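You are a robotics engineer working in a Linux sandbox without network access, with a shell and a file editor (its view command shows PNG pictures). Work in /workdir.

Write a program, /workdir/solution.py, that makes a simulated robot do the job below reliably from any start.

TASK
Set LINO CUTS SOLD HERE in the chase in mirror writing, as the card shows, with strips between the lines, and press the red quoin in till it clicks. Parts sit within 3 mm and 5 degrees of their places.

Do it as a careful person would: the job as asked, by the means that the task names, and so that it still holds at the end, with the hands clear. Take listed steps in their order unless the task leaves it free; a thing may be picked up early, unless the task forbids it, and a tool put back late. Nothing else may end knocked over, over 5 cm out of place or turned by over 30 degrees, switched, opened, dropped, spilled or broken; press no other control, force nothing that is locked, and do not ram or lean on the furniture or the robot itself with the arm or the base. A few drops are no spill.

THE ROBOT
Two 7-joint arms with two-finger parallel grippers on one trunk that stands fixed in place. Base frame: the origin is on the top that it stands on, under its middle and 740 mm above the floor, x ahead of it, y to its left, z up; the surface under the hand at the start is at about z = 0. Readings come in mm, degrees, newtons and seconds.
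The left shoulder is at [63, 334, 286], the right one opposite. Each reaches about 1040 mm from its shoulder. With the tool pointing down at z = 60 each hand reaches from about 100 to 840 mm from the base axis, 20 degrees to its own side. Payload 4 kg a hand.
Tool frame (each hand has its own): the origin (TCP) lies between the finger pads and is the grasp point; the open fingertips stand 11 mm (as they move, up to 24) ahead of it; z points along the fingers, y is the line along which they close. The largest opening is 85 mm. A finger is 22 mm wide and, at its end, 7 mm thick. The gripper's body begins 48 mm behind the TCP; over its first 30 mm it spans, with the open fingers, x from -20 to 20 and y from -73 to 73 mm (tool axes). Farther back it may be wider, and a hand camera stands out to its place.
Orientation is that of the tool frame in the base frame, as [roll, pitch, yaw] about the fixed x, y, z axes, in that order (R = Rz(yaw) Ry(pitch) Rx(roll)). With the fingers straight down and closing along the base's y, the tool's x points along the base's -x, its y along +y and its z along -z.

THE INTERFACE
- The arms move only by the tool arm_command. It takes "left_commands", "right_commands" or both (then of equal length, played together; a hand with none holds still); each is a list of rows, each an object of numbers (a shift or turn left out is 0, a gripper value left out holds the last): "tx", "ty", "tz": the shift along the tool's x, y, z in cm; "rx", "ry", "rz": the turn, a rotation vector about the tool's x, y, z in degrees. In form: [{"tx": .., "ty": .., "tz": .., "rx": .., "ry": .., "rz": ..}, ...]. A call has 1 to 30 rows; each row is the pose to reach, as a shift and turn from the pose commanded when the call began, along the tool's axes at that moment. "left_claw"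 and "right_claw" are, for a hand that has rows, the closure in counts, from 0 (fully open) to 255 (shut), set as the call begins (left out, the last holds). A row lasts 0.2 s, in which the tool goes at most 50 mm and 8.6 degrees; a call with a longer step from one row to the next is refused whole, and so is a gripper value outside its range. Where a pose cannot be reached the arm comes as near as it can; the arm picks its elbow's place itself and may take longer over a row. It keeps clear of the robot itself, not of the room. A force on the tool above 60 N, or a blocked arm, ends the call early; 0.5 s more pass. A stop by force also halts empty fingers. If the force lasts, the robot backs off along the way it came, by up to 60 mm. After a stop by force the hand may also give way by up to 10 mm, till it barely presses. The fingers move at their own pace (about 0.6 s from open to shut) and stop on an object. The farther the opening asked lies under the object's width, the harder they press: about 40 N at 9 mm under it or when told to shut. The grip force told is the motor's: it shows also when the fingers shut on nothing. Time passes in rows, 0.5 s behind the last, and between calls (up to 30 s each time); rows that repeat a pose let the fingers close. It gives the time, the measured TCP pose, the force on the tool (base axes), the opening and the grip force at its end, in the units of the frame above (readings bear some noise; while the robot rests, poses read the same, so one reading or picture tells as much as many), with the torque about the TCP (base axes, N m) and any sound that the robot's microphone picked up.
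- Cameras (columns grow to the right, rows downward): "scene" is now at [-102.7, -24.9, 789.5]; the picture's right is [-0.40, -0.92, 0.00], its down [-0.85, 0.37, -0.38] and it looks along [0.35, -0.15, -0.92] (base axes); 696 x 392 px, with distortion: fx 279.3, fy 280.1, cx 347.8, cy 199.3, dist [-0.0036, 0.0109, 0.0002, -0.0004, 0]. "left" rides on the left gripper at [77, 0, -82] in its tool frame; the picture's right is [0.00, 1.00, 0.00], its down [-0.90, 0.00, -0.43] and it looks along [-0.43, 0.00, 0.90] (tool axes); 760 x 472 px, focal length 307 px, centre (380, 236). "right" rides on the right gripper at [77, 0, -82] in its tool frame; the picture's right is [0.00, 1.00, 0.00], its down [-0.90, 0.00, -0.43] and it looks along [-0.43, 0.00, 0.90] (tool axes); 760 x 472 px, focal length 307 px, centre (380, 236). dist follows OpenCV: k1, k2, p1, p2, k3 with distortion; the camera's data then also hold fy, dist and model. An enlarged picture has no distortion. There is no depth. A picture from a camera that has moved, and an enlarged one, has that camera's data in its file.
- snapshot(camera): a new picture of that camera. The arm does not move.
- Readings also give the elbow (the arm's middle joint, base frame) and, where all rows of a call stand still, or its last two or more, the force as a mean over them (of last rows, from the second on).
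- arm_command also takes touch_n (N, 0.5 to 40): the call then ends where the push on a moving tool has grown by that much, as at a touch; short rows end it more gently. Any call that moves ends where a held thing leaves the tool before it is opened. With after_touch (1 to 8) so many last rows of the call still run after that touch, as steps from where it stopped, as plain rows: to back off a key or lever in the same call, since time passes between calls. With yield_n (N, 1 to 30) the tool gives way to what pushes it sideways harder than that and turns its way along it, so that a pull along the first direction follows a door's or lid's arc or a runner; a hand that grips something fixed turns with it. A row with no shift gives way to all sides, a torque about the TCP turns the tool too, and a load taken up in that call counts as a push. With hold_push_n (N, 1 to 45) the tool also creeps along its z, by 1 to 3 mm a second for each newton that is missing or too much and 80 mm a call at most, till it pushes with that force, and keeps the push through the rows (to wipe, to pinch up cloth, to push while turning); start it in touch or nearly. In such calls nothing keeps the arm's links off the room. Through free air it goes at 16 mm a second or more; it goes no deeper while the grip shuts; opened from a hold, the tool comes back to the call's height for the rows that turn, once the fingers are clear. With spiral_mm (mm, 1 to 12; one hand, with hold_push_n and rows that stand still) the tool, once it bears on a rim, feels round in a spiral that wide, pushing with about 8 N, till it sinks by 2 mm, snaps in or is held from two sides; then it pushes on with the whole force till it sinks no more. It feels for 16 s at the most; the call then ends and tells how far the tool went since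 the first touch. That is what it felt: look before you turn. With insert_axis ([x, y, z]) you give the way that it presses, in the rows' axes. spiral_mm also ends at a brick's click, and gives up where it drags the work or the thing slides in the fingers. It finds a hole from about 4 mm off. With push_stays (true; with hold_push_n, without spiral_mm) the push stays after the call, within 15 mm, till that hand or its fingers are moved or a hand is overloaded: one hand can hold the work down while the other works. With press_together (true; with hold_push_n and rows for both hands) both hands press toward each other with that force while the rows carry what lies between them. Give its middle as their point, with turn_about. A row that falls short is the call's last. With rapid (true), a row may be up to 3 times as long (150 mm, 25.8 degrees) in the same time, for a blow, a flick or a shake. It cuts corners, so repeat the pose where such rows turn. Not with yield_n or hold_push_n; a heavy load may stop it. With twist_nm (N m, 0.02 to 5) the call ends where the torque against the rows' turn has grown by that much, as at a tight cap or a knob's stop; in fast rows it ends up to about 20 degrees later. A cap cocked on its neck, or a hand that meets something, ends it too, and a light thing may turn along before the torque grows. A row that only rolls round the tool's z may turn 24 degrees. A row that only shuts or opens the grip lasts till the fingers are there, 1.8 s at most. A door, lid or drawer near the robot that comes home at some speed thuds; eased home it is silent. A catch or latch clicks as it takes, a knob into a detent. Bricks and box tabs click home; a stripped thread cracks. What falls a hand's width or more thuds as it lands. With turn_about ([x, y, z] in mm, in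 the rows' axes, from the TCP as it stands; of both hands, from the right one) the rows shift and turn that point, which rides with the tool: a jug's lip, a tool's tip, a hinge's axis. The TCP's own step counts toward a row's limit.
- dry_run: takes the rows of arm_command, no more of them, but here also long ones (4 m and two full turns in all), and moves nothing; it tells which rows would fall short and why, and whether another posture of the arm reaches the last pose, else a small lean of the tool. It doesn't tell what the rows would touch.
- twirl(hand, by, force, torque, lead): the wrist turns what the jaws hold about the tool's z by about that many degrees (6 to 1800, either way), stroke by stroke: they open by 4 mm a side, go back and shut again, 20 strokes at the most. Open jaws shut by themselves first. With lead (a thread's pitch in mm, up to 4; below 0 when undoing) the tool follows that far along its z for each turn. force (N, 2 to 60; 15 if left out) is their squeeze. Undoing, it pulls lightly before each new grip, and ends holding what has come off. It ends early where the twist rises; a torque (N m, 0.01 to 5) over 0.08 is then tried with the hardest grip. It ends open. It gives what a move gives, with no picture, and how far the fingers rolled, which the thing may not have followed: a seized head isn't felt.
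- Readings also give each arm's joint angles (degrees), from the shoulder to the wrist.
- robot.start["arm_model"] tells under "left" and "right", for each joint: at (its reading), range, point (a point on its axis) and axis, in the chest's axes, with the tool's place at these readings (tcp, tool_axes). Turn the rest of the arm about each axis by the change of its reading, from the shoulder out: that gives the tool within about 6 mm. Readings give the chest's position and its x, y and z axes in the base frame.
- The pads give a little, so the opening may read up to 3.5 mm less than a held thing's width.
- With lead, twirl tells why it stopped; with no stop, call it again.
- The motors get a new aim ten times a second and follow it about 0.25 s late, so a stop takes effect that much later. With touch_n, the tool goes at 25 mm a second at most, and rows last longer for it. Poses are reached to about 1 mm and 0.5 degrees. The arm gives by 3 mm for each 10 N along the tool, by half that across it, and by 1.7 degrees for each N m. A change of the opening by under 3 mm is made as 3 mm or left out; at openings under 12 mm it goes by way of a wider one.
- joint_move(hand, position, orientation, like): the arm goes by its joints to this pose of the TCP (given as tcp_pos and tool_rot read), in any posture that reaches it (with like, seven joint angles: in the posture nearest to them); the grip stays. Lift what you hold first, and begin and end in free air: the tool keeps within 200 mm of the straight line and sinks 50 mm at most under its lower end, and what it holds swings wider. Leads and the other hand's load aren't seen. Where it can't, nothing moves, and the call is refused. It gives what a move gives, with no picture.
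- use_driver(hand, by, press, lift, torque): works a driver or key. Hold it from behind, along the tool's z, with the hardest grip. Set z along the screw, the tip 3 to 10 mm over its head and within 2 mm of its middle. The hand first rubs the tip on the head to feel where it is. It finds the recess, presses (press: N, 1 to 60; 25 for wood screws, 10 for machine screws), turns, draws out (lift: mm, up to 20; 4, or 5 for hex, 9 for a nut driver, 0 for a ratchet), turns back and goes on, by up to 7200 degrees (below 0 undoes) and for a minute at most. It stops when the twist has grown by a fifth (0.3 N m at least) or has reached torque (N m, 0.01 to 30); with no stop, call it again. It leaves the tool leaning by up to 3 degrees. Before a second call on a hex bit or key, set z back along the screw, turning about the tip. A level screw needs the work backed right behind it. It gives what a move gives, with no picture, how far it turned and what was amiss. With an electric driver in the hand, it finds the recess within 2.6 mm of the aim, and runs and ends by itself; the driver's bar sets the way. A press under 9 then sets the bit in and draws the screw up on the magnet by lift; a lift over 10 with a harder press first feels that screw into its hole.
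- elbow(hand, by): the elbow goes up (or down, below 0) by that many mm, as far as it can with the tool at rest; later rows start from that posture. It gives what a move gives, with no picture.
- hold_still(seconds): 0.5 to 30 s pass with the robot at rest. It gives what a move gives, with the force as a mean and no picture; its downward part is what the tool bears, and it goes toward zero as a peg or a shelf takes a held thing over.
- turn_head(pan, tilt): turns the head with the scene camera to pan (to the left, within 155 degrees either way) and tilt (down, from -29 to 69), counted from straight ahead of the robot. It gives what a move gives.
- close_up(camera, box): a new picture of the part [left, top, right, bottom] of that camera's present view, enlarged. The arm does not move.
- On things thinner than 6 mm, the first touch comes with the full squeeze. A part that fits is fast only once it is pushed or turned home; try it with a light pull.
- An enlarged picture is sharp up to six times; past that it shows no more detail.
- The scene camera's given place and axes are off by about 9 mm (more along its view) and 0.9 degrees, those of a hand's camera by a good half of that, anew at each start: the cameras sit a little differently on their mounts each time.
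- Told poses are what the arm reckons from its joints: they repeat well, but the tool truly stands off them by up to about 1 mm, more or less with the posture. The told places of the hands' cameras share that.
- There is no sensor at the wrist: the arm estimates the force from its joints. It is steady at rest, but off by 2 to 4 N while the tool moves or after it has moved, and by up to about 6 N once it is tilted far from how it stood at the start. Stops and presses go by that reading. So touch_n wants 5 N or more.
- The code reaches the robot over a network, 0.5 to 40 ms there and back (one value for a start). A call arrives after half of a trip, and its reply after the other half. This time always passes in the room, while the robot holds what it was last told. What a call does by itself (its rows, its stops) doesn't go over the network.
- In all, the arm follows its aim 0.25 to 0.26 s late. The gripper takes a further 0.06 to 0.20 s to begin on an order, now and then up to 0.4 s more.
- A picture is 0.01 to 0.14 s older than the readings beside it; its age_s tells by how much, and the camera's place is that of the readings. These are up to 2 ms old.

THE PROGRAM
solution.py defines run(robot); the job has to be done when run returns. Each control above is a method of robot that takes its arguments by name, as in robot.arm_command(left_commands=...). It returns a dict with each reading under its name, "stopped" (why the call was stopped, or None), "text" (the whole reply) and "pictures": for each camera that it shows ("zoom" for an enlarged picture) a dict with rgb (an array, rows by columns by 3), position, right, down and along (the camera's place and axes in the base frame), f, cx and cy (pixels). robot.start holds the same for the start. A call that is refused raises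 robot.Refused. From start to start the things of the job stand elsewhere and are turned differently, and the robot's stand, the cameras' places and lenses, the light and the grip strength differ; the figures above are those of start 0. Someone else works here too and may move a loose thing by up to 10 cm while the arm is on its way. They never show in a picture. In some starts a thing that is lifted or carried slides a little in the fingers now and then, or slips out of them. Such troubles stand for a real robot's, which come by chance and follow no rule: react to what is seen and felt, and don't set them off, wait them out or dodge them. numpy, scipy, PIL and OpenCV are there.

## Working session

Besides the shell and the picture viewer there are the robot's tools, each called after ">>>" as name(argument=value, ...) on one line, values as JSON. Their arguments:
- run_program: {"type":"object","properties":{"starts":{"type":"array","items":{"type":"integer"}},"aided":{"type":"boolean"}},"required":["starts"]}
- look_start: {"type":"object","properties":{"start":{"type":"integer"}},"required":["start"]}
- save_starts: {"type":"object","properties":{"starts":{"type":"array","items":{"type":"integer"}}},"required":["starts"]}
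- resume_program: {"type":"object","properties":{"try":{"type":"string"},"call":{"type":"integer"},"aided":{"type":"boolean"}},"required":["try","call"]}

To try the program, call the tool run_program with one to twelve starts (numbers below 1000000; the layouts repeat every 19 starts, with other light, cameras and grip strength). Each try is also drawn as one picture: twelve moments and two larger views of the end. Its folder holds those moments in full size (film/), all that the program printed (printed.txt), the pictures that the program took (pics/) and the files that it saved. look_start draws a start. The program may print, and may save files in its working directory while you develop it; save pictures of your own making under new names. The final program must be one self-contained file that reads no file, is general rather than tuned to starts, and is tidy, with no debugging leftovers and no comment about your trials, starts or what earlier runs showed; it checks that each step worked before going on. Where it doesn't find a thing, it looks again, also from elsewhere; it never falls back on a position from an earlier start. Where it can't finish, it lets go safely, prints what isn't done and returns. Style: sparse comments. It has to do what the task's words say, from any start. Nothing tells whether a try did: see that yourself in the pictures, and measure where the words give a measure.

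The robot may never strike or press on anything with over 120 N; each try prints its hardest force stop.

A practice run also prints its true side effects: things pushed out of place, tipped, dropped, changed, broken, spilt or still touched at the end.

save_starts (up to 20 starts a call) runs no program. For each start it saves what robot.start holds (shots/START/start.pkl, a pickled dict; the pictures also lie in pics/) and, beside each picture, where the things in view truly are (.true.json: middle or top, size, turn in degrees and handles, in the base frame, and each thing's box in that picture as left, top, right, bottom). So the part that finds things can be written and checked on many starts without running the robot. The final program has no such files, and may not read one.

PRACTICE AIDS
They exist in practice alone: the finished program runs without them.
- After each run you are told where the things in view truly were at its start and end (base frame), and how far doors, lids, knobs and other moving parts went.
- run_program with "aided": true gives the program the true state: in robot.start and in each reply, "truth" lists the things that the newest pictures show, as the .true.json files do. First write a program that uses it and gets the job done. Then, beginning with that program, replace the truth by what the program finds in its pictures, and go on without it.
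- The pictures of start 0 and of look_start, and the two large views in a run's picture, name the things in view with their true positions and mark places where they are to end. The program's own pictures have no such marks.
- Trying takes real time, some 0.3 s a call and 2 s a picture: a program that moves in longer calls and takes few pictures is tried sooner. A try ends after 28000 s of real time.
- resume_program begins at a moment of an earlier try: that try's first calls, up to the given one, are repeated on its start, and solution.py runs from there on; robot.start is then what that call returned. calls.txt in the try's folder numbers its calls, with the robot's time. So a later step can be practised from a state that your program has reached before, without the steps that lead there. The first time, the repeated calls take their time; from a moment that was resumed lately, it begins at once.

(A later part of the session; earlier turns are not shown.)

View /workdir/pics/a.png

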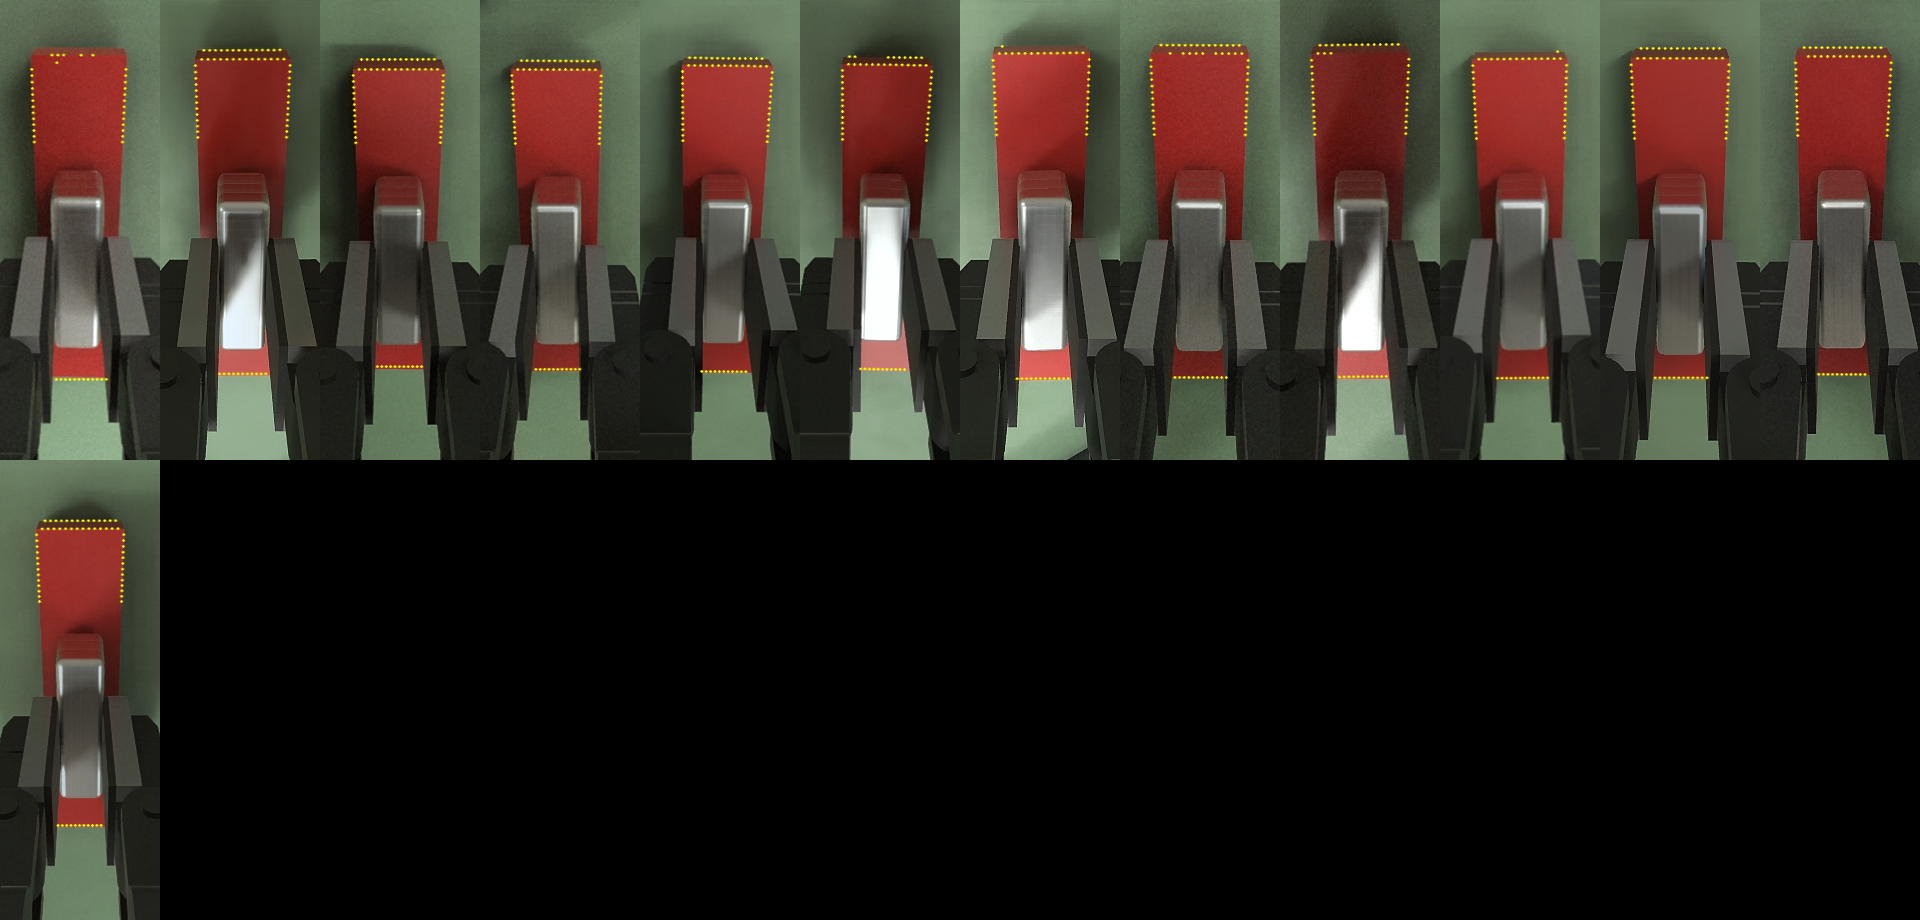

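```bash
cd /workdir; ls; wc -l dev/src/*.py; cat dev/src/a_model.py dev/src/b_vision.py
```

```text
dev
pics
runs
shots
solution.py
start0
  295 dev/src/a_model.py
  410 dev/src/b_vision.py
  140 dev/src/c_room.py
  271 dev/src/d_arm.py
  128 dev/src/e_plan.py
  519 dev/src/f_job.py
 1763 total
"""Sets LINO CUTS SOLD HERE in the chase, strips between the lines, and presses the quoin in.

Lengths are in mm and angles in degrees; poses are 4x4 matrices. A part's frame lies in the
middle of its underside, with y toward the top of its letter. The chase's y points to its handle.
"""
import re
from collections import Counter
from contextlib import suppress
from functools import lru_cache
from itertools import groupby, product

import cv2
import numpy as np
from scipy.ndimage import gaussian_filter1d, maximum_filter
from scipy.optimize import least_squares
from scipy.spatial.transform import Rotation

LINES = ("LINO", "CUTS", "SOLD", "HERE")
WIDTH = dict(C=25, D=26, E=23, H=28, I=16, L=24, N=32, O=28, R=26, S=22, T=25, U=28)
BODY, FACE, STROKE = 20.0, 23.0, 4.4
SIZE = {letter: (width, 30, BODY) for letter, width in WIDTH.items()}
SIZE.update(strip=(100, 16, 12), quoin=(100, 22, 12))
KNOB, CHAMFER = (44, 12, 30), 2.0
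SYMMETRIC = ("H", "I", "N", "O", "S", "strip", "quoin")
OUTER, INNER, RIM, BED = (64.4, 109.6), (50.7, 96.0), 18.0, 6.0
MARK, HANDLE = -74.2, 142.0
BOARDS, LEAN, PROP = dict(card=(200, 328), sheet=(416, 298)), 30.0, 86.0
SHELF_DEPTH, SHELF_HEIGHT = 150.0, 750.0
DOWN = np.diag([-1.0, 1.0, -1.0, 1.0])


class Trouble(Exception):
    """A step did not work, but may when it is tried again."""


class Blocked(Trouble):
    """An arm does not get to where it is sent."""


class Lost(Exception):
    """The job cannot go on."""


# ---------------------------------------------------------------- geometry

def frame(x=0.0, y=0.0, z=0.0, yaw=0.0, pitch=0.0, roll=0.0):
    pose = np.eye(4)
    pose[:3, :3] = Rotation.from_euler("xyz", [roll, pitch, yaw], degrees=True).as_matrix()
    pose[:3, 3] = x, y, z
    return pose


def twist(vector):
    pose = frame(*vector[:3])
    pose[:3, :3] = Rotation.from_rotvec(vector[3:], degrees=True).as_matrix()
    return pose


def untwist(pose):
    return np.r_[pose[:3, 3], Rotation.from_matrix(pose[:3, :3]).as_rotvec(degrees=True)]


def relative(base, pose):
    return np.linalg.inv(base) @ pose


def apply(pose, points):
    return np.asarray(points, float) @ pose[:3, :3].T + pose[:3, 3]


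def yaw_of(pose):
    return np.degrees(np.arctan2(pose[1, 0], pose[0, 0]))


def apart(a, b):
    return np.linalg.norm(a[:2, 3] - b[:2, 3])


def wrap(angle):
    return (angle + 180) % 360 - 180


def unit(vectors):
    return vectors / np.maximum(np.linalg.norm(vectors, axis=-1, keepdims=True), 1e-9)


def ramp(value, low, high):
    return np.clip((value - low) / (high - low), 0, 1)


def box(pose, low, high, margin):
    return np.linalg.inv(pose), low, high, margin


def box_distance(points, low, high):
    outside = np.maximum(np.asarray(low) - points, points - np.asarray(high))
    return np.linalg.norm(np.maximum(outside, 0), axis=-1) + np.minimum(outside.max(-1), 0)


def corners(size):
    return np.array(list(product((-0.5, 0.5), (-0.5, 0.5), (0, 1)))) * size


def slant(pose):
    """How far the pose's z axis is from upright."""
    return np.degrees(np.arccos(np.clip(pose[2, 2], -1, 1)))


def fingertip(gap):
    """How far the fingertips stand ahead of the TCP at this opening."""
    return np.sqrt(57.15 ** 2 - (gap / 2 - 4.9) ** 2) - 32.4


# ---------------------------------------------------------------- shapes of the parts

def arc(x, y, rx, ry, start, end):
    angles = np.radians(np.linspace(start, end, 13))
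    return list(zip(x + rx * np.cos(angles), y + ry * np.sin(angles)))


def strokes(letter):
    """Middle lines of a letter as it is seen on its block, that is mirrored."""
    a, h, top = WIDTH[letter] / 2 - 4.7, 10.3, 12.5
    side = a + STROKE / 2
    stem, left = [(a, -top), (a, top)], [(-a, -top), (-a, top)]
    hook = [(-6.75, 6.7)] + arc(0, 5.15, a, 5.15, 135, -90)
    bow = [(-8.4, 5.6)] + arc(0, 2.5, a, a, 130, 0)
    return {
        "C": [bow + [(x, -y) for x, y in bow[::-1]]],
        "D": [stem, [(a, h)] + arc(0, 2, a, a, 90, 180) + arc(0, -2, a, a, 180, 270) + [(a, -h)]],
        "E": [stem, [(a, h), (-side, h)], [(a, 0), (-6.3, 0)], [(a, -h), (-side, -h)]],
        "H": [stem, left, [(-a, 0), (a, 0)]],
        "I": [[(0, -top), (0, top)]],
        "L": [stem, [(a, -h), (-side, -h)]],
        "N": [stem, left, [(-a, -10.5), (a, 10.5)]],
        "O": [arc(0, 1, a, a, 0, 180) + arc(0, -1, a, a, 180, 360) + [(a, 1)]],
        "R": [stem, [(a, h)] + arc(-2.3, 4.7, 5.6, 5.6, 90, 270) + [(a, -0.9)], [(0, -0.9), (-8.8, -11.3)]],
        "S": [hook + [(-x, -y) for x, y in hook[-2::-1]]],
        "T": [[(-side, h), (side, h)], [(0, h), (0, -top)]],
        "U": [[(-a, top)] + arc(0, -1, a, a, 180, 360) + [(a, top)]],
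    }[letter]


@lru_cache(None)
def glyph(letter):
    """The letter as a picture of 0.1 mm a pixel; rows run along y and the middle is at 200."""
    picture = np.zeros((401, 401), np.uint8)
    y, x = (np.mgrid[:401, :401] - 200) / 10
    for line in strokes(letter):
        line = np.array(line)
        for start, end in zip(line, line[1:]):
            u, v = unit(end - start)
            along = (x - start[0]) * u + (y - start[1]) * v
            across = (x - start[0]) * v - (y - start[1]) * u
            picture[(along >= 0) & (along <= np.linalg.norm(end - start)) & (abs(across) <= STROKE / 2)] = 1
        for joint in line[1:-1]:
            picture[np.hypot(x - joint[0], y - joint[1]) <= STROKE / 2] = 1
    return picture.astype(np.float32)


def colour_of(kind):
    return "wood" if kind in WIDTH else kind


def height_of(kind):
    return FACE if kind in WIDTH else KNOB[2] if kind == "quoin" else SIZE[kind][2]


def stance(kind, pitch=0, roll=0):
    """The pose of a part that is turned so and lies on the origin."""
    turn = frame(pitch=pitch, roll=roll)
    points = apply(turn, corners((*SIZE[kind][:2], height_of(kind))))
    return frame(*-points.mean(0)[:2], -points[:, 2].min()) @ turn


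def stances(kind):
    """All the ways in which a part can lie."""
    turns = [(0, 0), (0, 90)] + [(90, 0), (0, 180)] * (kind in WIDTH) + [(0, -90), (-90, 0)] * (kind not in SYMMETRIC)
    return [stance(kind, *turn) for turn in turns]


class Part:
    def __init__(self, kind, pose):
        self.kind, self.pose = kind, pose

    def middle(self):
        return apply(self.pose, (0, 0, SIZE[self.kind][2] / 2))

    def turns_needed(self):
        return round(slant(self.pose) / 90)

    def stands_on_table(self):
        return not self.turns_needed() and self.pose[2, 3] < 1

    def solids(self):
        return [SIZE[self.kind], KNOB] if self.kind == "quoin" else [(*SIZE[self.kind][:2], height_of(self.kind))]

    def distance(self, point):
        local = apply(np.linalg.inv(self.pose), point)
        return min(box_distance(local, corners(size)[0], corners(size)[-1]) for size in self.solids())


def sample(picture, pixels):
    maps = np.asarray(pixels, np.float32).reshape(-1, pixels.shape[-2], 2)
    values = cv2.remap(picture, maps, None, cv2.INTER_LINEAR, borderMode=cv2.BORDER_REPLICATE)
    return values.reshape(pixels.shape[:-1] + picture.shape[2:])


# Mixes of red, green and blue that rise across an edge, going outward.
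INTO_WOOD, OFF_WOOD, OFF_RED = (1, -0.2, -0.8), (-1, 0.8, 0.2), (-1, 1.2, 0)
INTO_GREEN, LIGHTER, DARKER = (-0.5, 1, -0.5), (0.33, 0.33, 0.33), (-0.33, -0.33, -0.33)


def edge(points, normals, near, far, mix):
    """Rows of x, y, the normal, the edge's height on a side facing the camera or away, and the mix."""
    return np.c_[points, normals, np.tile([near, far, *mix], (len(points), 1))]


def rectangle(half_x, half_y, step):
    points, normals = [], []
    for sign in (-1, 1):
        for x in np.linspace(1.5 - half_x, half_x - 1.5, max(8, int(2 * half_x / step))):
            points.append((x, sign * half_y)), normals.append((0, sign))
        for y in np.linspace(1.5 - half_y, half_y - 1.5, max(8, int(2 * half_y / step))):
            points.append((sign * half_x, y)), normals.append((sign, 0))
    return np.array(points), np.array(normals, float)


@lru_cache(None)
def letter_edges(letter):
    soft = cv2.GaussianBlur(glyph(letter), (0, 0), 3)
    contours = cv2.findContours((soft > 0.5).astype(np.uint8), cv2.RETR_LIST, cv2.CHAIN_APPROX_NONE)[0]
    pixels = np.vstack([contour[::8, 0] for contour in contours])
    column, row = pixels.T
    slope = np.stack([part[row, column] for part in np.gradient(soft)[::-1]], axis=1)
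    steep = np.linalg.norm(slope, axis=1)
    points = (pixels - unit(slope) * ((soft[row, column] - 0.5) / steep)[:, None] - 200) / 10
    return edge(points, -unit(slope), BODY, FACE, INTO_WOOD)[steep > 0.93 * np.median(steep)]


@lru_cache(None)
def part_edges(kind):
    x, y, z = SIZE[kind]
    if kind in WIDTH:
        return np.vstack([letter_edges(kind), edge(*rectangle(x / 2, y / 2, 1.5), 0, z, OFF_WOOD)])
    points, normals = rectangle(x / 2, y / 2, 1.5)
    keep, ends = (abs(points[:, 0]) > 30) | (kind == "strip"), normals[:, 0] != 0
    return np.vstack([edge(points[keep], normals[keep], CHAMFER * (kind == "quoin"), z, OFF_RED),
                      edge(points[ends], normals[ends], z, np.nan, DARKER)])


def chase_edges(filled_to=INNER[1]):
    """The top edges of the rim; its foot is lost in shadow."""
    points, normals = rectangle(*OUTER, 2.5)
    free = (normals[:, 1] < 1) | (abs(points[:, 0]) > 40)
    points, normals = points[free], normals[free]
    outer = [edge(points, normals, RIM, np.nan, DARKER), edge(points, normals, np.nan, RIM, INTO_GREEN)]
    points, normals = rectangle(*INNER, 2.5)
    free = (points[:, 1] < filled_to - 25) | (filled_to >= INNER[1])
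    return np.vstack(outer + [edge(points[free], normals[free], np.nan, RIM, LIGHTER)])


def on_board(across, up):
    """The points of a grid on a leaning board, in the frame of the middle of its foot."""
    across, up = np.reshape(np.meshgrid(across, up), (2, -1))
    return np.c_[across, up * np.sin(np.radians(LEAN)), 3 + up * np.cos(np.radians(LEAN))]


def board_corners(name, pose):
    width, height = BOARDS[name]
    return apply(pose, on_board((-width / 2, width / 2), (0, height)))


def board_boxes(boards, margin):
    """The boards with what they lean on: a narrow prop for the card, a full stand for the sheet."""
    boxes = []
    for name, pose in boards.items():
        width, height = BOARDS[name]
        for half, depth in ((width / 2, 130),) if name == "sheet" else ((width / 2, 12), (PROP / 2, 130)):
            boxes.append(box(pose @ frame(roll=-LEAN), (-half, -1.5, 0), (half, depth, height + 5), margin))
    return boxes


def board_marks(name):
    """What a board should show: a colour, 1 for its presence or -1 for its absence, and where."""
    half, sides = BOARDS[name][0] / 2, np.array([[-1], [1]])
    across, up, bar = np.linspace(9 - half, half - 9, 12), np.linspace(10, 170, 6), np.linspace(-58, 58, 6)
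    marks = [("paper", 1, on_board(across, (3, 8))), ("table", 1, on_board(across, (-4, -10)) * (1, 2, 0)),
             ("paper", 1, on_board(sides * (half - 3, half - 8), up)),
             ("paper", -1, on_board(sides * (half + 3, half + 9), up / 2))]
    if name == "sheet":
        pictures = [on_board(x + bar[::2] / 6, y + bar[1::2] / 3) for x, y in ((-153, 218), (-26, 50), (126, 46))]
        return marks + [("paper", 1, on_board((-95, 48, 172), up[:3]))] + [("paper", -1, points) for points in pictures]
    return marks + [("quoin", 1, on_board(bar, (37, 53))), ("strip", 1, on_board(bar, (108, 165, 223))),
                    ("paper", -1, on_board(sides * 72, up + 10))]


# ---------------------------------------------------------------- vision

def white_balance(rgb):
    """Gains that bring the green table to a standard colour; None if too little of it shows."""
    pixels = cv2.blur(rgb, (3, 3))[::3, ::3].reshape(-1, 3).astype(np.float32)
    red, green, blue = pixels.T
    table = (green > 1.05 * red) & (green > 1.06 * blue) & (green > 30)
    if table.mean() < 0.08:
        return None
    return (np.array([135, 160, 128]) / np.median(pixels[table], axis=0)).astype(np.float32)


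def colours(rgb):
    """Soft masks of the colours that matter."""
    red, green, blue = np.moveaxis(rgb + 4, -1, 0)
    a, b = np.log(red / green), np.log(blue / green)
    table = np.minimum(ramp(-a, 0.05, 0.11), ramp(-b, 0.06, 0.14))
    warm, hue = ramp(a - b, 0.22, 0.4) * (1 - table), (green - blue) / np.maximum(red - blue, 1)
    grey, yellow, crimson = 1 - table - warm, ramp(hue, 0.42, 0.5), ramp(-hue, -0.24, -0.16)
    return dict(table=table, wood=warm * yellow, strip=warm * (1 - yellow - crimson), quoin=warm * crimson, grey=grey,
                dark=grey * ramp(-green, -175, -145), paper=grey * ramp(green, 105, 145), bright=(red - 0.6 * blue) / 160)


class View:
    """A picture with its camera, corrected by `fix` in the camera's own axes."""

    def __init__(self, picture, fix, gains, boards):
        self.rgb, self.boards = picture["rgb"].astype(np.float32) * gains, boards
        self.told = frame(*picture["position"])
        self.told[:3, :3] = np.column_stack([picture[axis] for axis in ("right", "down", "along")])
        self.pose = self.told @ twist(fix)
        self.focal = np.array([picture["f"], picture.get("fy", picture["f"])])
        self.centre = np.array([picture["cx"], picture["cy"]]) - 0.5
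        self.radial = picture.get("dist", (0, 0))[:2]
        self.clear = np.zeros(self.rgb.shape[:2], np.float32)
        self.clear[2:-2, 2:-2] = 1

    def project(self, points, pose=None):
        pose = self.pose if pose is None else pose
        local = (points - pose[:3, 3]) @ pose[:3, :3]
        flat = local[..., :2] / np.maximum(local[..., 2:], 1)
        squared = np.minimum((flat ** 2).sum(-1, keepdims=True), 3)
        flat = flat * (1 + self.radial[0] * squared + self.radial[1] * squared ** 2)
        return np.clip(flat * self.focal + self.centre, -9000, 9000)

    def hide_fingers(self, tool, gap):
        tip = fingertip(gap)
        profile = [(11, 0, tip), (11, 8, tip), (9, 16, tip - 12), (12, 0, tip - 38), (9, 22, tip - 36)]
        links = [(18, 12 - gap / 2, -55), (14, 38 - gap / 12, -55), (16, 0, tip - 40), (14, 26, tip - 36)]
        for side, shape in product((-1, 1), (profile, links)):
            points = apply(tool, [(s * x, side * (gap / 2 + y), z) for x, y, z in shape for s in (-1, 1)])
            cv2.fillConvexPoly(self.clear, cv2.convexHull(self.project(points).astype(np.int32)), 0)

    def shows(self, points):
        return sample(self.clear, self.project(np.atleast_2d(points))) > 0.99

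    def off_boards(self, points):
        """Whether the lines of sight through these points miss the boards, on which the parts are pictured."""
        free, eye = np.ones(points.shape[:-1], bool), self.pose[:3, 3]
        for inverse, low, high, margin in board_boxes(self.boards, 2):
< truncated lines 372-443 >
...al, jacobian.T @ (weights * errors) + stiffness * change)
        agree = (abs(misfit(change)) < max(0.9, 0.45 / grain)).sum()
        return pose @ twist(change), agree / max(visible.sum(), 0.4 * len(visible))


def fit_part(view, kind, pose, reaches):
    """Like View.fit; the top and the foot of a long part's end look alike, so both readings are tried."""
    pose, share = view.fit(part_edges(kind), pose, reaches)
    if kind in WIDTH:
        return pose, share
    fits = [view.fit(part_edges(kind), pose @ frame(x=shift), (1.2, reaches[-1])) for shift in (0, -1.6, 1.6, -3.2, 3.2)]
    return max(fits, key=lambda fit: fit[1])


def stencil(kind, x, y):
    """What the colour masks should show over a thing: (mask's name, values, where they count)."""
    def within(half_x, half_y):
        return np.minimum(ramp(half_x - abs(x), -1, 1), ramp(half_y - abs(y), -1, 1))

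    if kind == "chase":
        around, whole = within(OUTER[0] + 20, OUTER[1] + 20), within(*OUTER)
        return [("table", 1 - whole, around), ("dark", whole, around - within(*INNER)),
                ("quoin", within(*INNER) * (y < MARK), whole)]
    half_x, half_y = SIZE[kind][0] / 2, SIZE[kind][1] / 2
    if kind in WIDTH:
        ink = sample(cv2.GaussianBlur(glyph(kind), (0, 0), 8), np.dstack([x, y]) * 10 + 200)
        return [("bright", 1 - ink, within(half_x - 0.5, half_y - 0.5)), ("grey", ink, np.hypot(x, y) < 20)]
    return [(kind, within(half_x + 2, half_y + 2), within(half_x + 14, half_y + 14))]


@lru_cache(None)
def templates(kinds, cells, step):
    x, y = np.meshgrid(*[np.arange(-cells, cells + 1) * step] * 2)
    labels = [(kind, yaw) for kind in kinds for yaw in range(0, 180 if kind in SYMMETRIC else 360, 5)]
    layers = {}
    for kind, yaw in labels:
        c, s = np.cos(np.radians(yaw)), np.sin(np.radians(yaw))
        for name, values, weight in stencil(kind, c * x + s * y, c * y - s * x):
            weight = weight.ravel() / weight.sum()
            values = values.ravel() - values.ravel() @ weight
            layers.setdefault(name, []).append((weight * values / np.sqrt(weight @ values ** 2), weight))
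    return labels, {name: np.array(pairs, np.float32).transpose(1, 2, 0).copy() for name, pairs in layers.items()}


def match(view, kinds, centre, half, slack, step):
    """The kind and pose that correlate best with the picture near `centre`, and how well."""
    cells, shifts = round(half / step), round(slack / step)
    labels, layers = templates(kinds, cells, step)
    masks, score = view.from_above(centre, cells + shifts, step), 0
    for name, (values, weight) in layers.items():
        windows = np.lib.stride_tricks.sliding_window_view(masks[name], (2 * cells + 1,) * 2)
        windows = windows.reshape((2 * shifts + 1) ** 2, -1).astype(np.float32)
        variance = windows ** 2 @ weight - (windows @ weight) ** 2
        score = score + windows @ values / np.sqrt(variance + 2e-3) / len(layers)
    place, best = np.unravel_index(score.argmax(), score.shape)
    row, column = divmod(place, 2 * shifts + 1)
    kind, yaw = labels[best]
    return kind, frame(centre[0] + (column - shifts) * step, centre[1] + (row - shifts) * step, 0, yaw), score.max()


def on_chase(chase, points):
    return (abs(apply(np.linalg.inv(chase), points)[..., :2]) < OUTER).all(-1)


def spots(view, window, chase):
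    """Places amid the table's green, or on the chase, that have the colour of a block, a strip or the quoin."""
    low, high = window
    masks = view.from_above(np.r_[(low + high) / 2, 12], np.ceil((high - low) / 6).astype(int), 3.0, with_boards=False)
    table = cv2.blur(masks["table"], (31, 31)) / np.maximum(cv2.blur(masks["seen"], (31, 31)), 0.2)
    table[on_chase(chase, masks["points"])] = 1
    found = []
    for name, least, spacing in (("wood", 0.2, 11), ("strip", 0.25, 21), ("quoin", 0.25, 21)):
        density = cv2.GaussianBlur(masks[name], (0, 0), 3)
        peaks = (density == maximum_filter(density, spacing)) & (density > least) & (table > 0.25)
        found += [(name, point) for point in masks["points"][peaks]]
    return found


def identify(view, name, point):
    """The part that stands upright on the table at a spot, or None."""
    if name == "wood":
        kind, pose, score = match(view, tuple(WIDTH), np.r_[point[:2], 21.5], 21, 13.5, 1.5)
        likely, reaches = score > 0.55, (2.5, 1.5, 1)
    elif name == "strip":
        kind, pose, score = match(view, (name,), np.r_[point[:2], 7], 66, 48, 3.0)
        likely, reaches = score > 0.55, (7, 4, 2, 1.2)
    else:
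        _, share, pose, kind = best_lying(view, [name], point, (0,))
        likely, reaches = share > 0.35 and slant(pose) < 45, (4, 2, 1.2)
    if not likely:
        return None
    fits = [fit_part(view, kind, pose @ frame(yaw=yaw), reaches) for yaw in (range(0, 180, 30) if kind == "O" else [0])]
    pose, share = max(fits, key=lambda fit: fit[1])
    x, y, z = SIZE[kind]
    whole = view.shows(apply(pose, [(i * x / 2, j * y / 3, z) for i, j in product((-1, 1), repeat=2)]))
    if share < 0.55 or whole.sum() < 3:
        return None
    return Part(kind, pose)


def silhouette(kind, pose, eye, centre, cells, step):
    """A part as it shows on the level plane through `centre`: its body as 1, its letter or knob as 2."""
    def pixels(points):
        rays = apply(pose, points) - eye
        flat = eye + rays * (centre[2] - eye[2]) / rays[:, 2:]
        return np.round(16 * ((flat - centre)[:, :2] / step + cells)).astype(np.int32)

    picture = np.zeros((2 * cells + 1,) * 2, np.uint8)
    body = cv2.convexHull(pixels(corners(SIZE[kind])))
    cv2.fillConvexPoly(picture, body, 1, shift=4)
    if kind == "quoin":
        cv2.fillConvexPoly(picture, cv2.convexHull(pixels(np.maximum(corners(KNOB), (-99, -99, SIZE[kind][2])))), 2, shift=4)
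    if kind in WIDTH:
        lines = [pixels(np.c_[line, [(BODY + FACE) / 2] * len(line)]) for line in strokes(kind)]
        cv2.polylines(picture, lines, False, 2, round(3 / step), shift=4)
    if apply(np.linalg.inv(pose), eye)[2] < SIZE[kind][2]:
        cv2.fillConvexPoly(picture, body, 1, shift=4)
    return picture


def cover(view, kind, poses, slack, step):
    """Of these poses, shifted by up to `slack`, the one that explains most of the colours: that area, its share, the pose."""
    centre = Part(kind, poses[0]).middle()
    cells, shifts = round((36 if kind in WIDTH else 70) / step), round(slack / step)
    masks = view.from_above(centre, cells + shifts, step, with_boards=False)
    evidence = [(2 * masks[name] - masks["seen"]).astype(np.float32) for name in (colour_of(kind), "grey")]
    results = []
    for pose in poses:
        picture = silhouette(kind, pose, view.pose[:3, 3], centre, cells, step)
        score = sum(cv2.matchTemplate(layer, np.float32(picture == value), cv2.TM_CCORR) for value, layer in enumerate(evidence, 1))
        row, column = np.array(np.unravel_index(score.argmax(), score.shape)) - shifts
        results.append((score.max() * step ** 2, score.max() / max(np.count_nonzero(picture), 1), frame(column * step, row * step) @ pose))
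    return max(results, key=lambda result: result[0])


def cover_near(view, part, slack):
    pivot = frame(*part.middle())
    return cover(view, part.kind, [pivot @ frame(yaw=yaw) @ relative(pivot, part.pose) for yaw in range(-12, 13, 2)], slack, 1.0)


def best_lying(view, kinds, point, floors):
    """Like cover, over these kinds in every stance and on every floor; the kind is told last."""
    results, eye = [], view.pose[:3, 3]
    for kind, floor in product(kinds, floors):
        place = point + (eye - point) * (floor + 12 - point[2]) / (eye[2] - point[2])
        for lying in stances(kind):
            poses = [frame(*place[:2], floor, yaw) @ lying for yaw in range(0, 360, 10)]
            rough = cover(view, kind, poses, 16 if kind in WIDTH else 48, 2.0)[2]
            results.append((*cover_near(view, Part(kind, rough), 4), kind))
    return max(results, key=lambda result: result[0])


def find_again(view, part, floors):
    """Brings a part's pose up to date; whether the view shows it near where it was."""
    if not part.stands_on_table():
        same, other = cover_near(view, part, 14), best_lying(view, [part.kind], part.middle(), floors)
        _, share, pose = other[:3] if other[0] > 1.04 * same[0] else same
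        part.pose = pose if share > 0.4 else part.pose
        return share > 0.4
    seen = identify(view, colour_of(part.kind), part.pose[:3, 3])
    if seen is None:
        pose, share = view.fit(part_edges(part.kind), part.pose, (2.5, 1.5, 1))
        seen = Part(part.kind if share > 0.7 else None, pose)
    if seen.kind == part.kind:
        turned = part.kind in SYMMETRIC and abs(yaw_of(relative(part.pose, seen.pose))) > 90
        part.pose = seen.pose @ frame(yaw=180 * turned)
    return seen.kind == part.kind


def sits_at(view, kind, place):
    """Whether the view shows such a part seated at this place in the chase."""
    def band(colour, half, y, z):
        return view.share(colour, apply(place, [(x, y, z) for x in np.linspace(-half, half, 41)])) > 0.6

    if kind == "strip":
        return band("strip", 40, 0, 12) and any(band("grey", 40, -10.5, z) for z in (0, 12))
    if kind == "quoin":
        # Its place is marked in red, so it is known by its bright knob.
        return all(band("paper", 18, y, KNOB[2]) for y in (-2.5, 2.5))
    fits = [view.fit(letter_edges(kind), place @ frame(y=-back), (3, 2, 1.2), (5, 5, 0, 0, 0, 3)) for back in (0, 4)]
    pose, share = max(fits, key=lambda fit: fit[1])
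    x, y, _, _, _, yaw = abs(untwist(relative(place, pose)))
    return share > 0.5 and x < 2.6 and y < 2.4 and yaw < (8 if kind in "COS" else 4.5)


def find_chase(view, near=None, filled_to=INNER[1]):
    """The chase's pose, sought near a place or else at every red spot; None if it does not show."""
    if near is None:
        masks = view.from_above(np.array([450.0, 0, 6]), (130, 170), 5.0)
        density = cv2.GaussianBlur(masks["quoin"], (0, 0), 3) * cv2.blur(masks["dark"], (15, 15))
        places = masks["points"][(density == maximum_filter(density, 25)) & (density > 0.04)]
    else:
        places = [near[:3, 3]]
    matches = [match(view, ("chase",), np.r_[place[:2], 12], 150, 126, 6.0) for place in places]
    _, pose, score = max(matches, key=lambda found: found[2], default=(None, None, 0))
    if score < 0.5:
        return None
    pose, share = view.fit(chase_edges(filled_to), pose, (9, 5, 3, 1.5))
    return pose if share > 0.45 else None


def find_board(view, name):
    """The pose of a leaning board, sought where paper meets table, and how well it fits."""
    above = view.from_above(np.array([500.0, 0, 3]), (160, 200), 5.0)
    foot = (cv2.blur(above["paper"], (9, 9)) > 0.1) & (cv2.blur(above["table"], (9, 9)) > 0.15)
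    if name == "card":
        foot &= cv2.blur(above["quoin"], (41, 41)) > 0.02
    origins, yaws = above["points"][::2, ::2][foot[::2, ::2]] * [1, 1, 0], np.arange(0, 360, 4)
    if not len(origins):
        return None, 0
    masks, counts = colours(cv2.GaussianBlur(view.rgb, (0, 0), 0.6)), view.clear.copy()
    if name == "sheet" and "card" in view.boards:
        cv2.fillConvexPoly(counts, cv2.convexHull(view.project(board_corners("card", view.boards["card"])).astype(np.int32)), 0)
    for blur, step in ((1.5, 3), (0.7, 1), (0.3, 0)):
        evidence = [(cv2.GaussianBlur(np.float32(sign * (2 * masks[colour] - 1) * counts), (0, 0), blur * view.focal[0] / 280), points)
                    for colour, sign, points in board_marks(name)]
        scores = np.array([np.mean([sample(layer, view.project(origins[:, None] + apply(frame(yaw=yaw), points))).mean(1)
                                    for layer, points in evidence], axis=0) for yaw in yaws])
        i, j = np.unravel_index(scores.argmax(), scores.shape)
        pose, yaws = frame(*origins[j], yaws[i]), yaws[i] + step * np.arange(-2, 2.1, 0.5)
        origins = origins[j] + step * np.array(list(product(range(-6, 7), range(-6, 7), [0])))
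    return pose, scores.max()


def table_map(view):
    """Where the table's bare top shows, and the points of that map."""
    masks = view.from_above(np.array([400.0, 0, 0]), (200, 240), 5.0)
    bare = cv2.morphologyEx((masks["table"] > 0.4).astype(np.uint8), cv2.MORPH_OPEN, np.ones((5, 5), np.uint8))
    count, labels, stats, _ = cv2.connectedComponentsWithStats(bare)
    large = [label for label in range(1, count) if stats[label, cv2.CC_STAT_AREA] > 800]
    return np.isin(labels, large).astype(np.uint8), masks["points"]


def table_outline(view):
    bare, points = table_map(view)
    return cv2.approxPolyDP(cv2.convexHull(points[bare > 0][:, :2].astype(np.float32)), 7, True)[:, 0]


def find_wall(view, boards):
    """The wall stands at the table's edge behind the boards; its frame's y points into it."""
    outline = table_outline(view)
    sides = np.roll(outline, -1, axis=0) - outline
    beyond = outline + sides / 2 + 25 * unit(sides)[:, ::-1] * [1, -1]
    lengths = np.linalg.norm(sides, axis=1) * view.shows(np.c_[beyond, np.zeros(len(beyond))])
    yaws = yaw_of(next(iter(boards.values()))) + np.arange(-35, 35, 0.5)
    off = wrap(4 * (np.degrees(np.arctan2(sides[:, 1], sides[:, 0])) - yaws[:, None])) / 4
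    turn = frame(yaw=yaws[(np.exp(-(off / 2.5) ** 2) @ lengths).argmax()])
    tops = [board_corners(name, pose)[:, :2] for name, pose in boards.items()]
    return turn @ frame(y=(np.vstack([outline] + tops) @ turn[:2, 1]).max())


def calibrate(views, seen, known=None):
    """The camera's correction, the chase's pose and the misfit, from views and the chase as each shows it."""
    edges, chase = chase_edges(), seen[0] if known is None else known
    unknown, spread = np.zeros(9), np.r_[[4] * 3, [0.7] * 3, [50 if known is None else 1e-3] * 3]

    def chase_at(values):
        return chase @ frame(values[6], values[7], 0, values[8])

    poses = [view.fit(edges, pose, (4, 3, 1.5), (50, 50, 5, 1, 1, 30))[0] for view, pose in zip(views, seen)]
    for reach in (2, 2, 1.2):
        found = [view.edge_points(edges, pose, reach)[:3] for view, pose in zip(views, poses)]

        def misfit(values):
            errors = [((view.project(apply(chase_at(values), model), view.told @ twist(values[:6])) - pixels)
                       * across).sum(1) * view.grain(chase[:3, 3]) for view, (model, pixels, across) in zip(views, found)]
            return np.concatenate(errors)

        def cost(values):
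            errors = misfit(values)
            return np.r_[errors / np.sqrt(1 + abs(errors) / 0.3), values / spread]

        unknown = least_squares(cost, unknown, x_scale=spread).x
        for view in views:
            view.pose = view.told @ twist(unknown[:6])
        poses = [view.fit(edges, chase_at(unknown), (3, 1.5))[0] for view in views]
    return unknown[:6], chase_at(unknown), np.percentile(abs(misfit(unknown)), 75)
```

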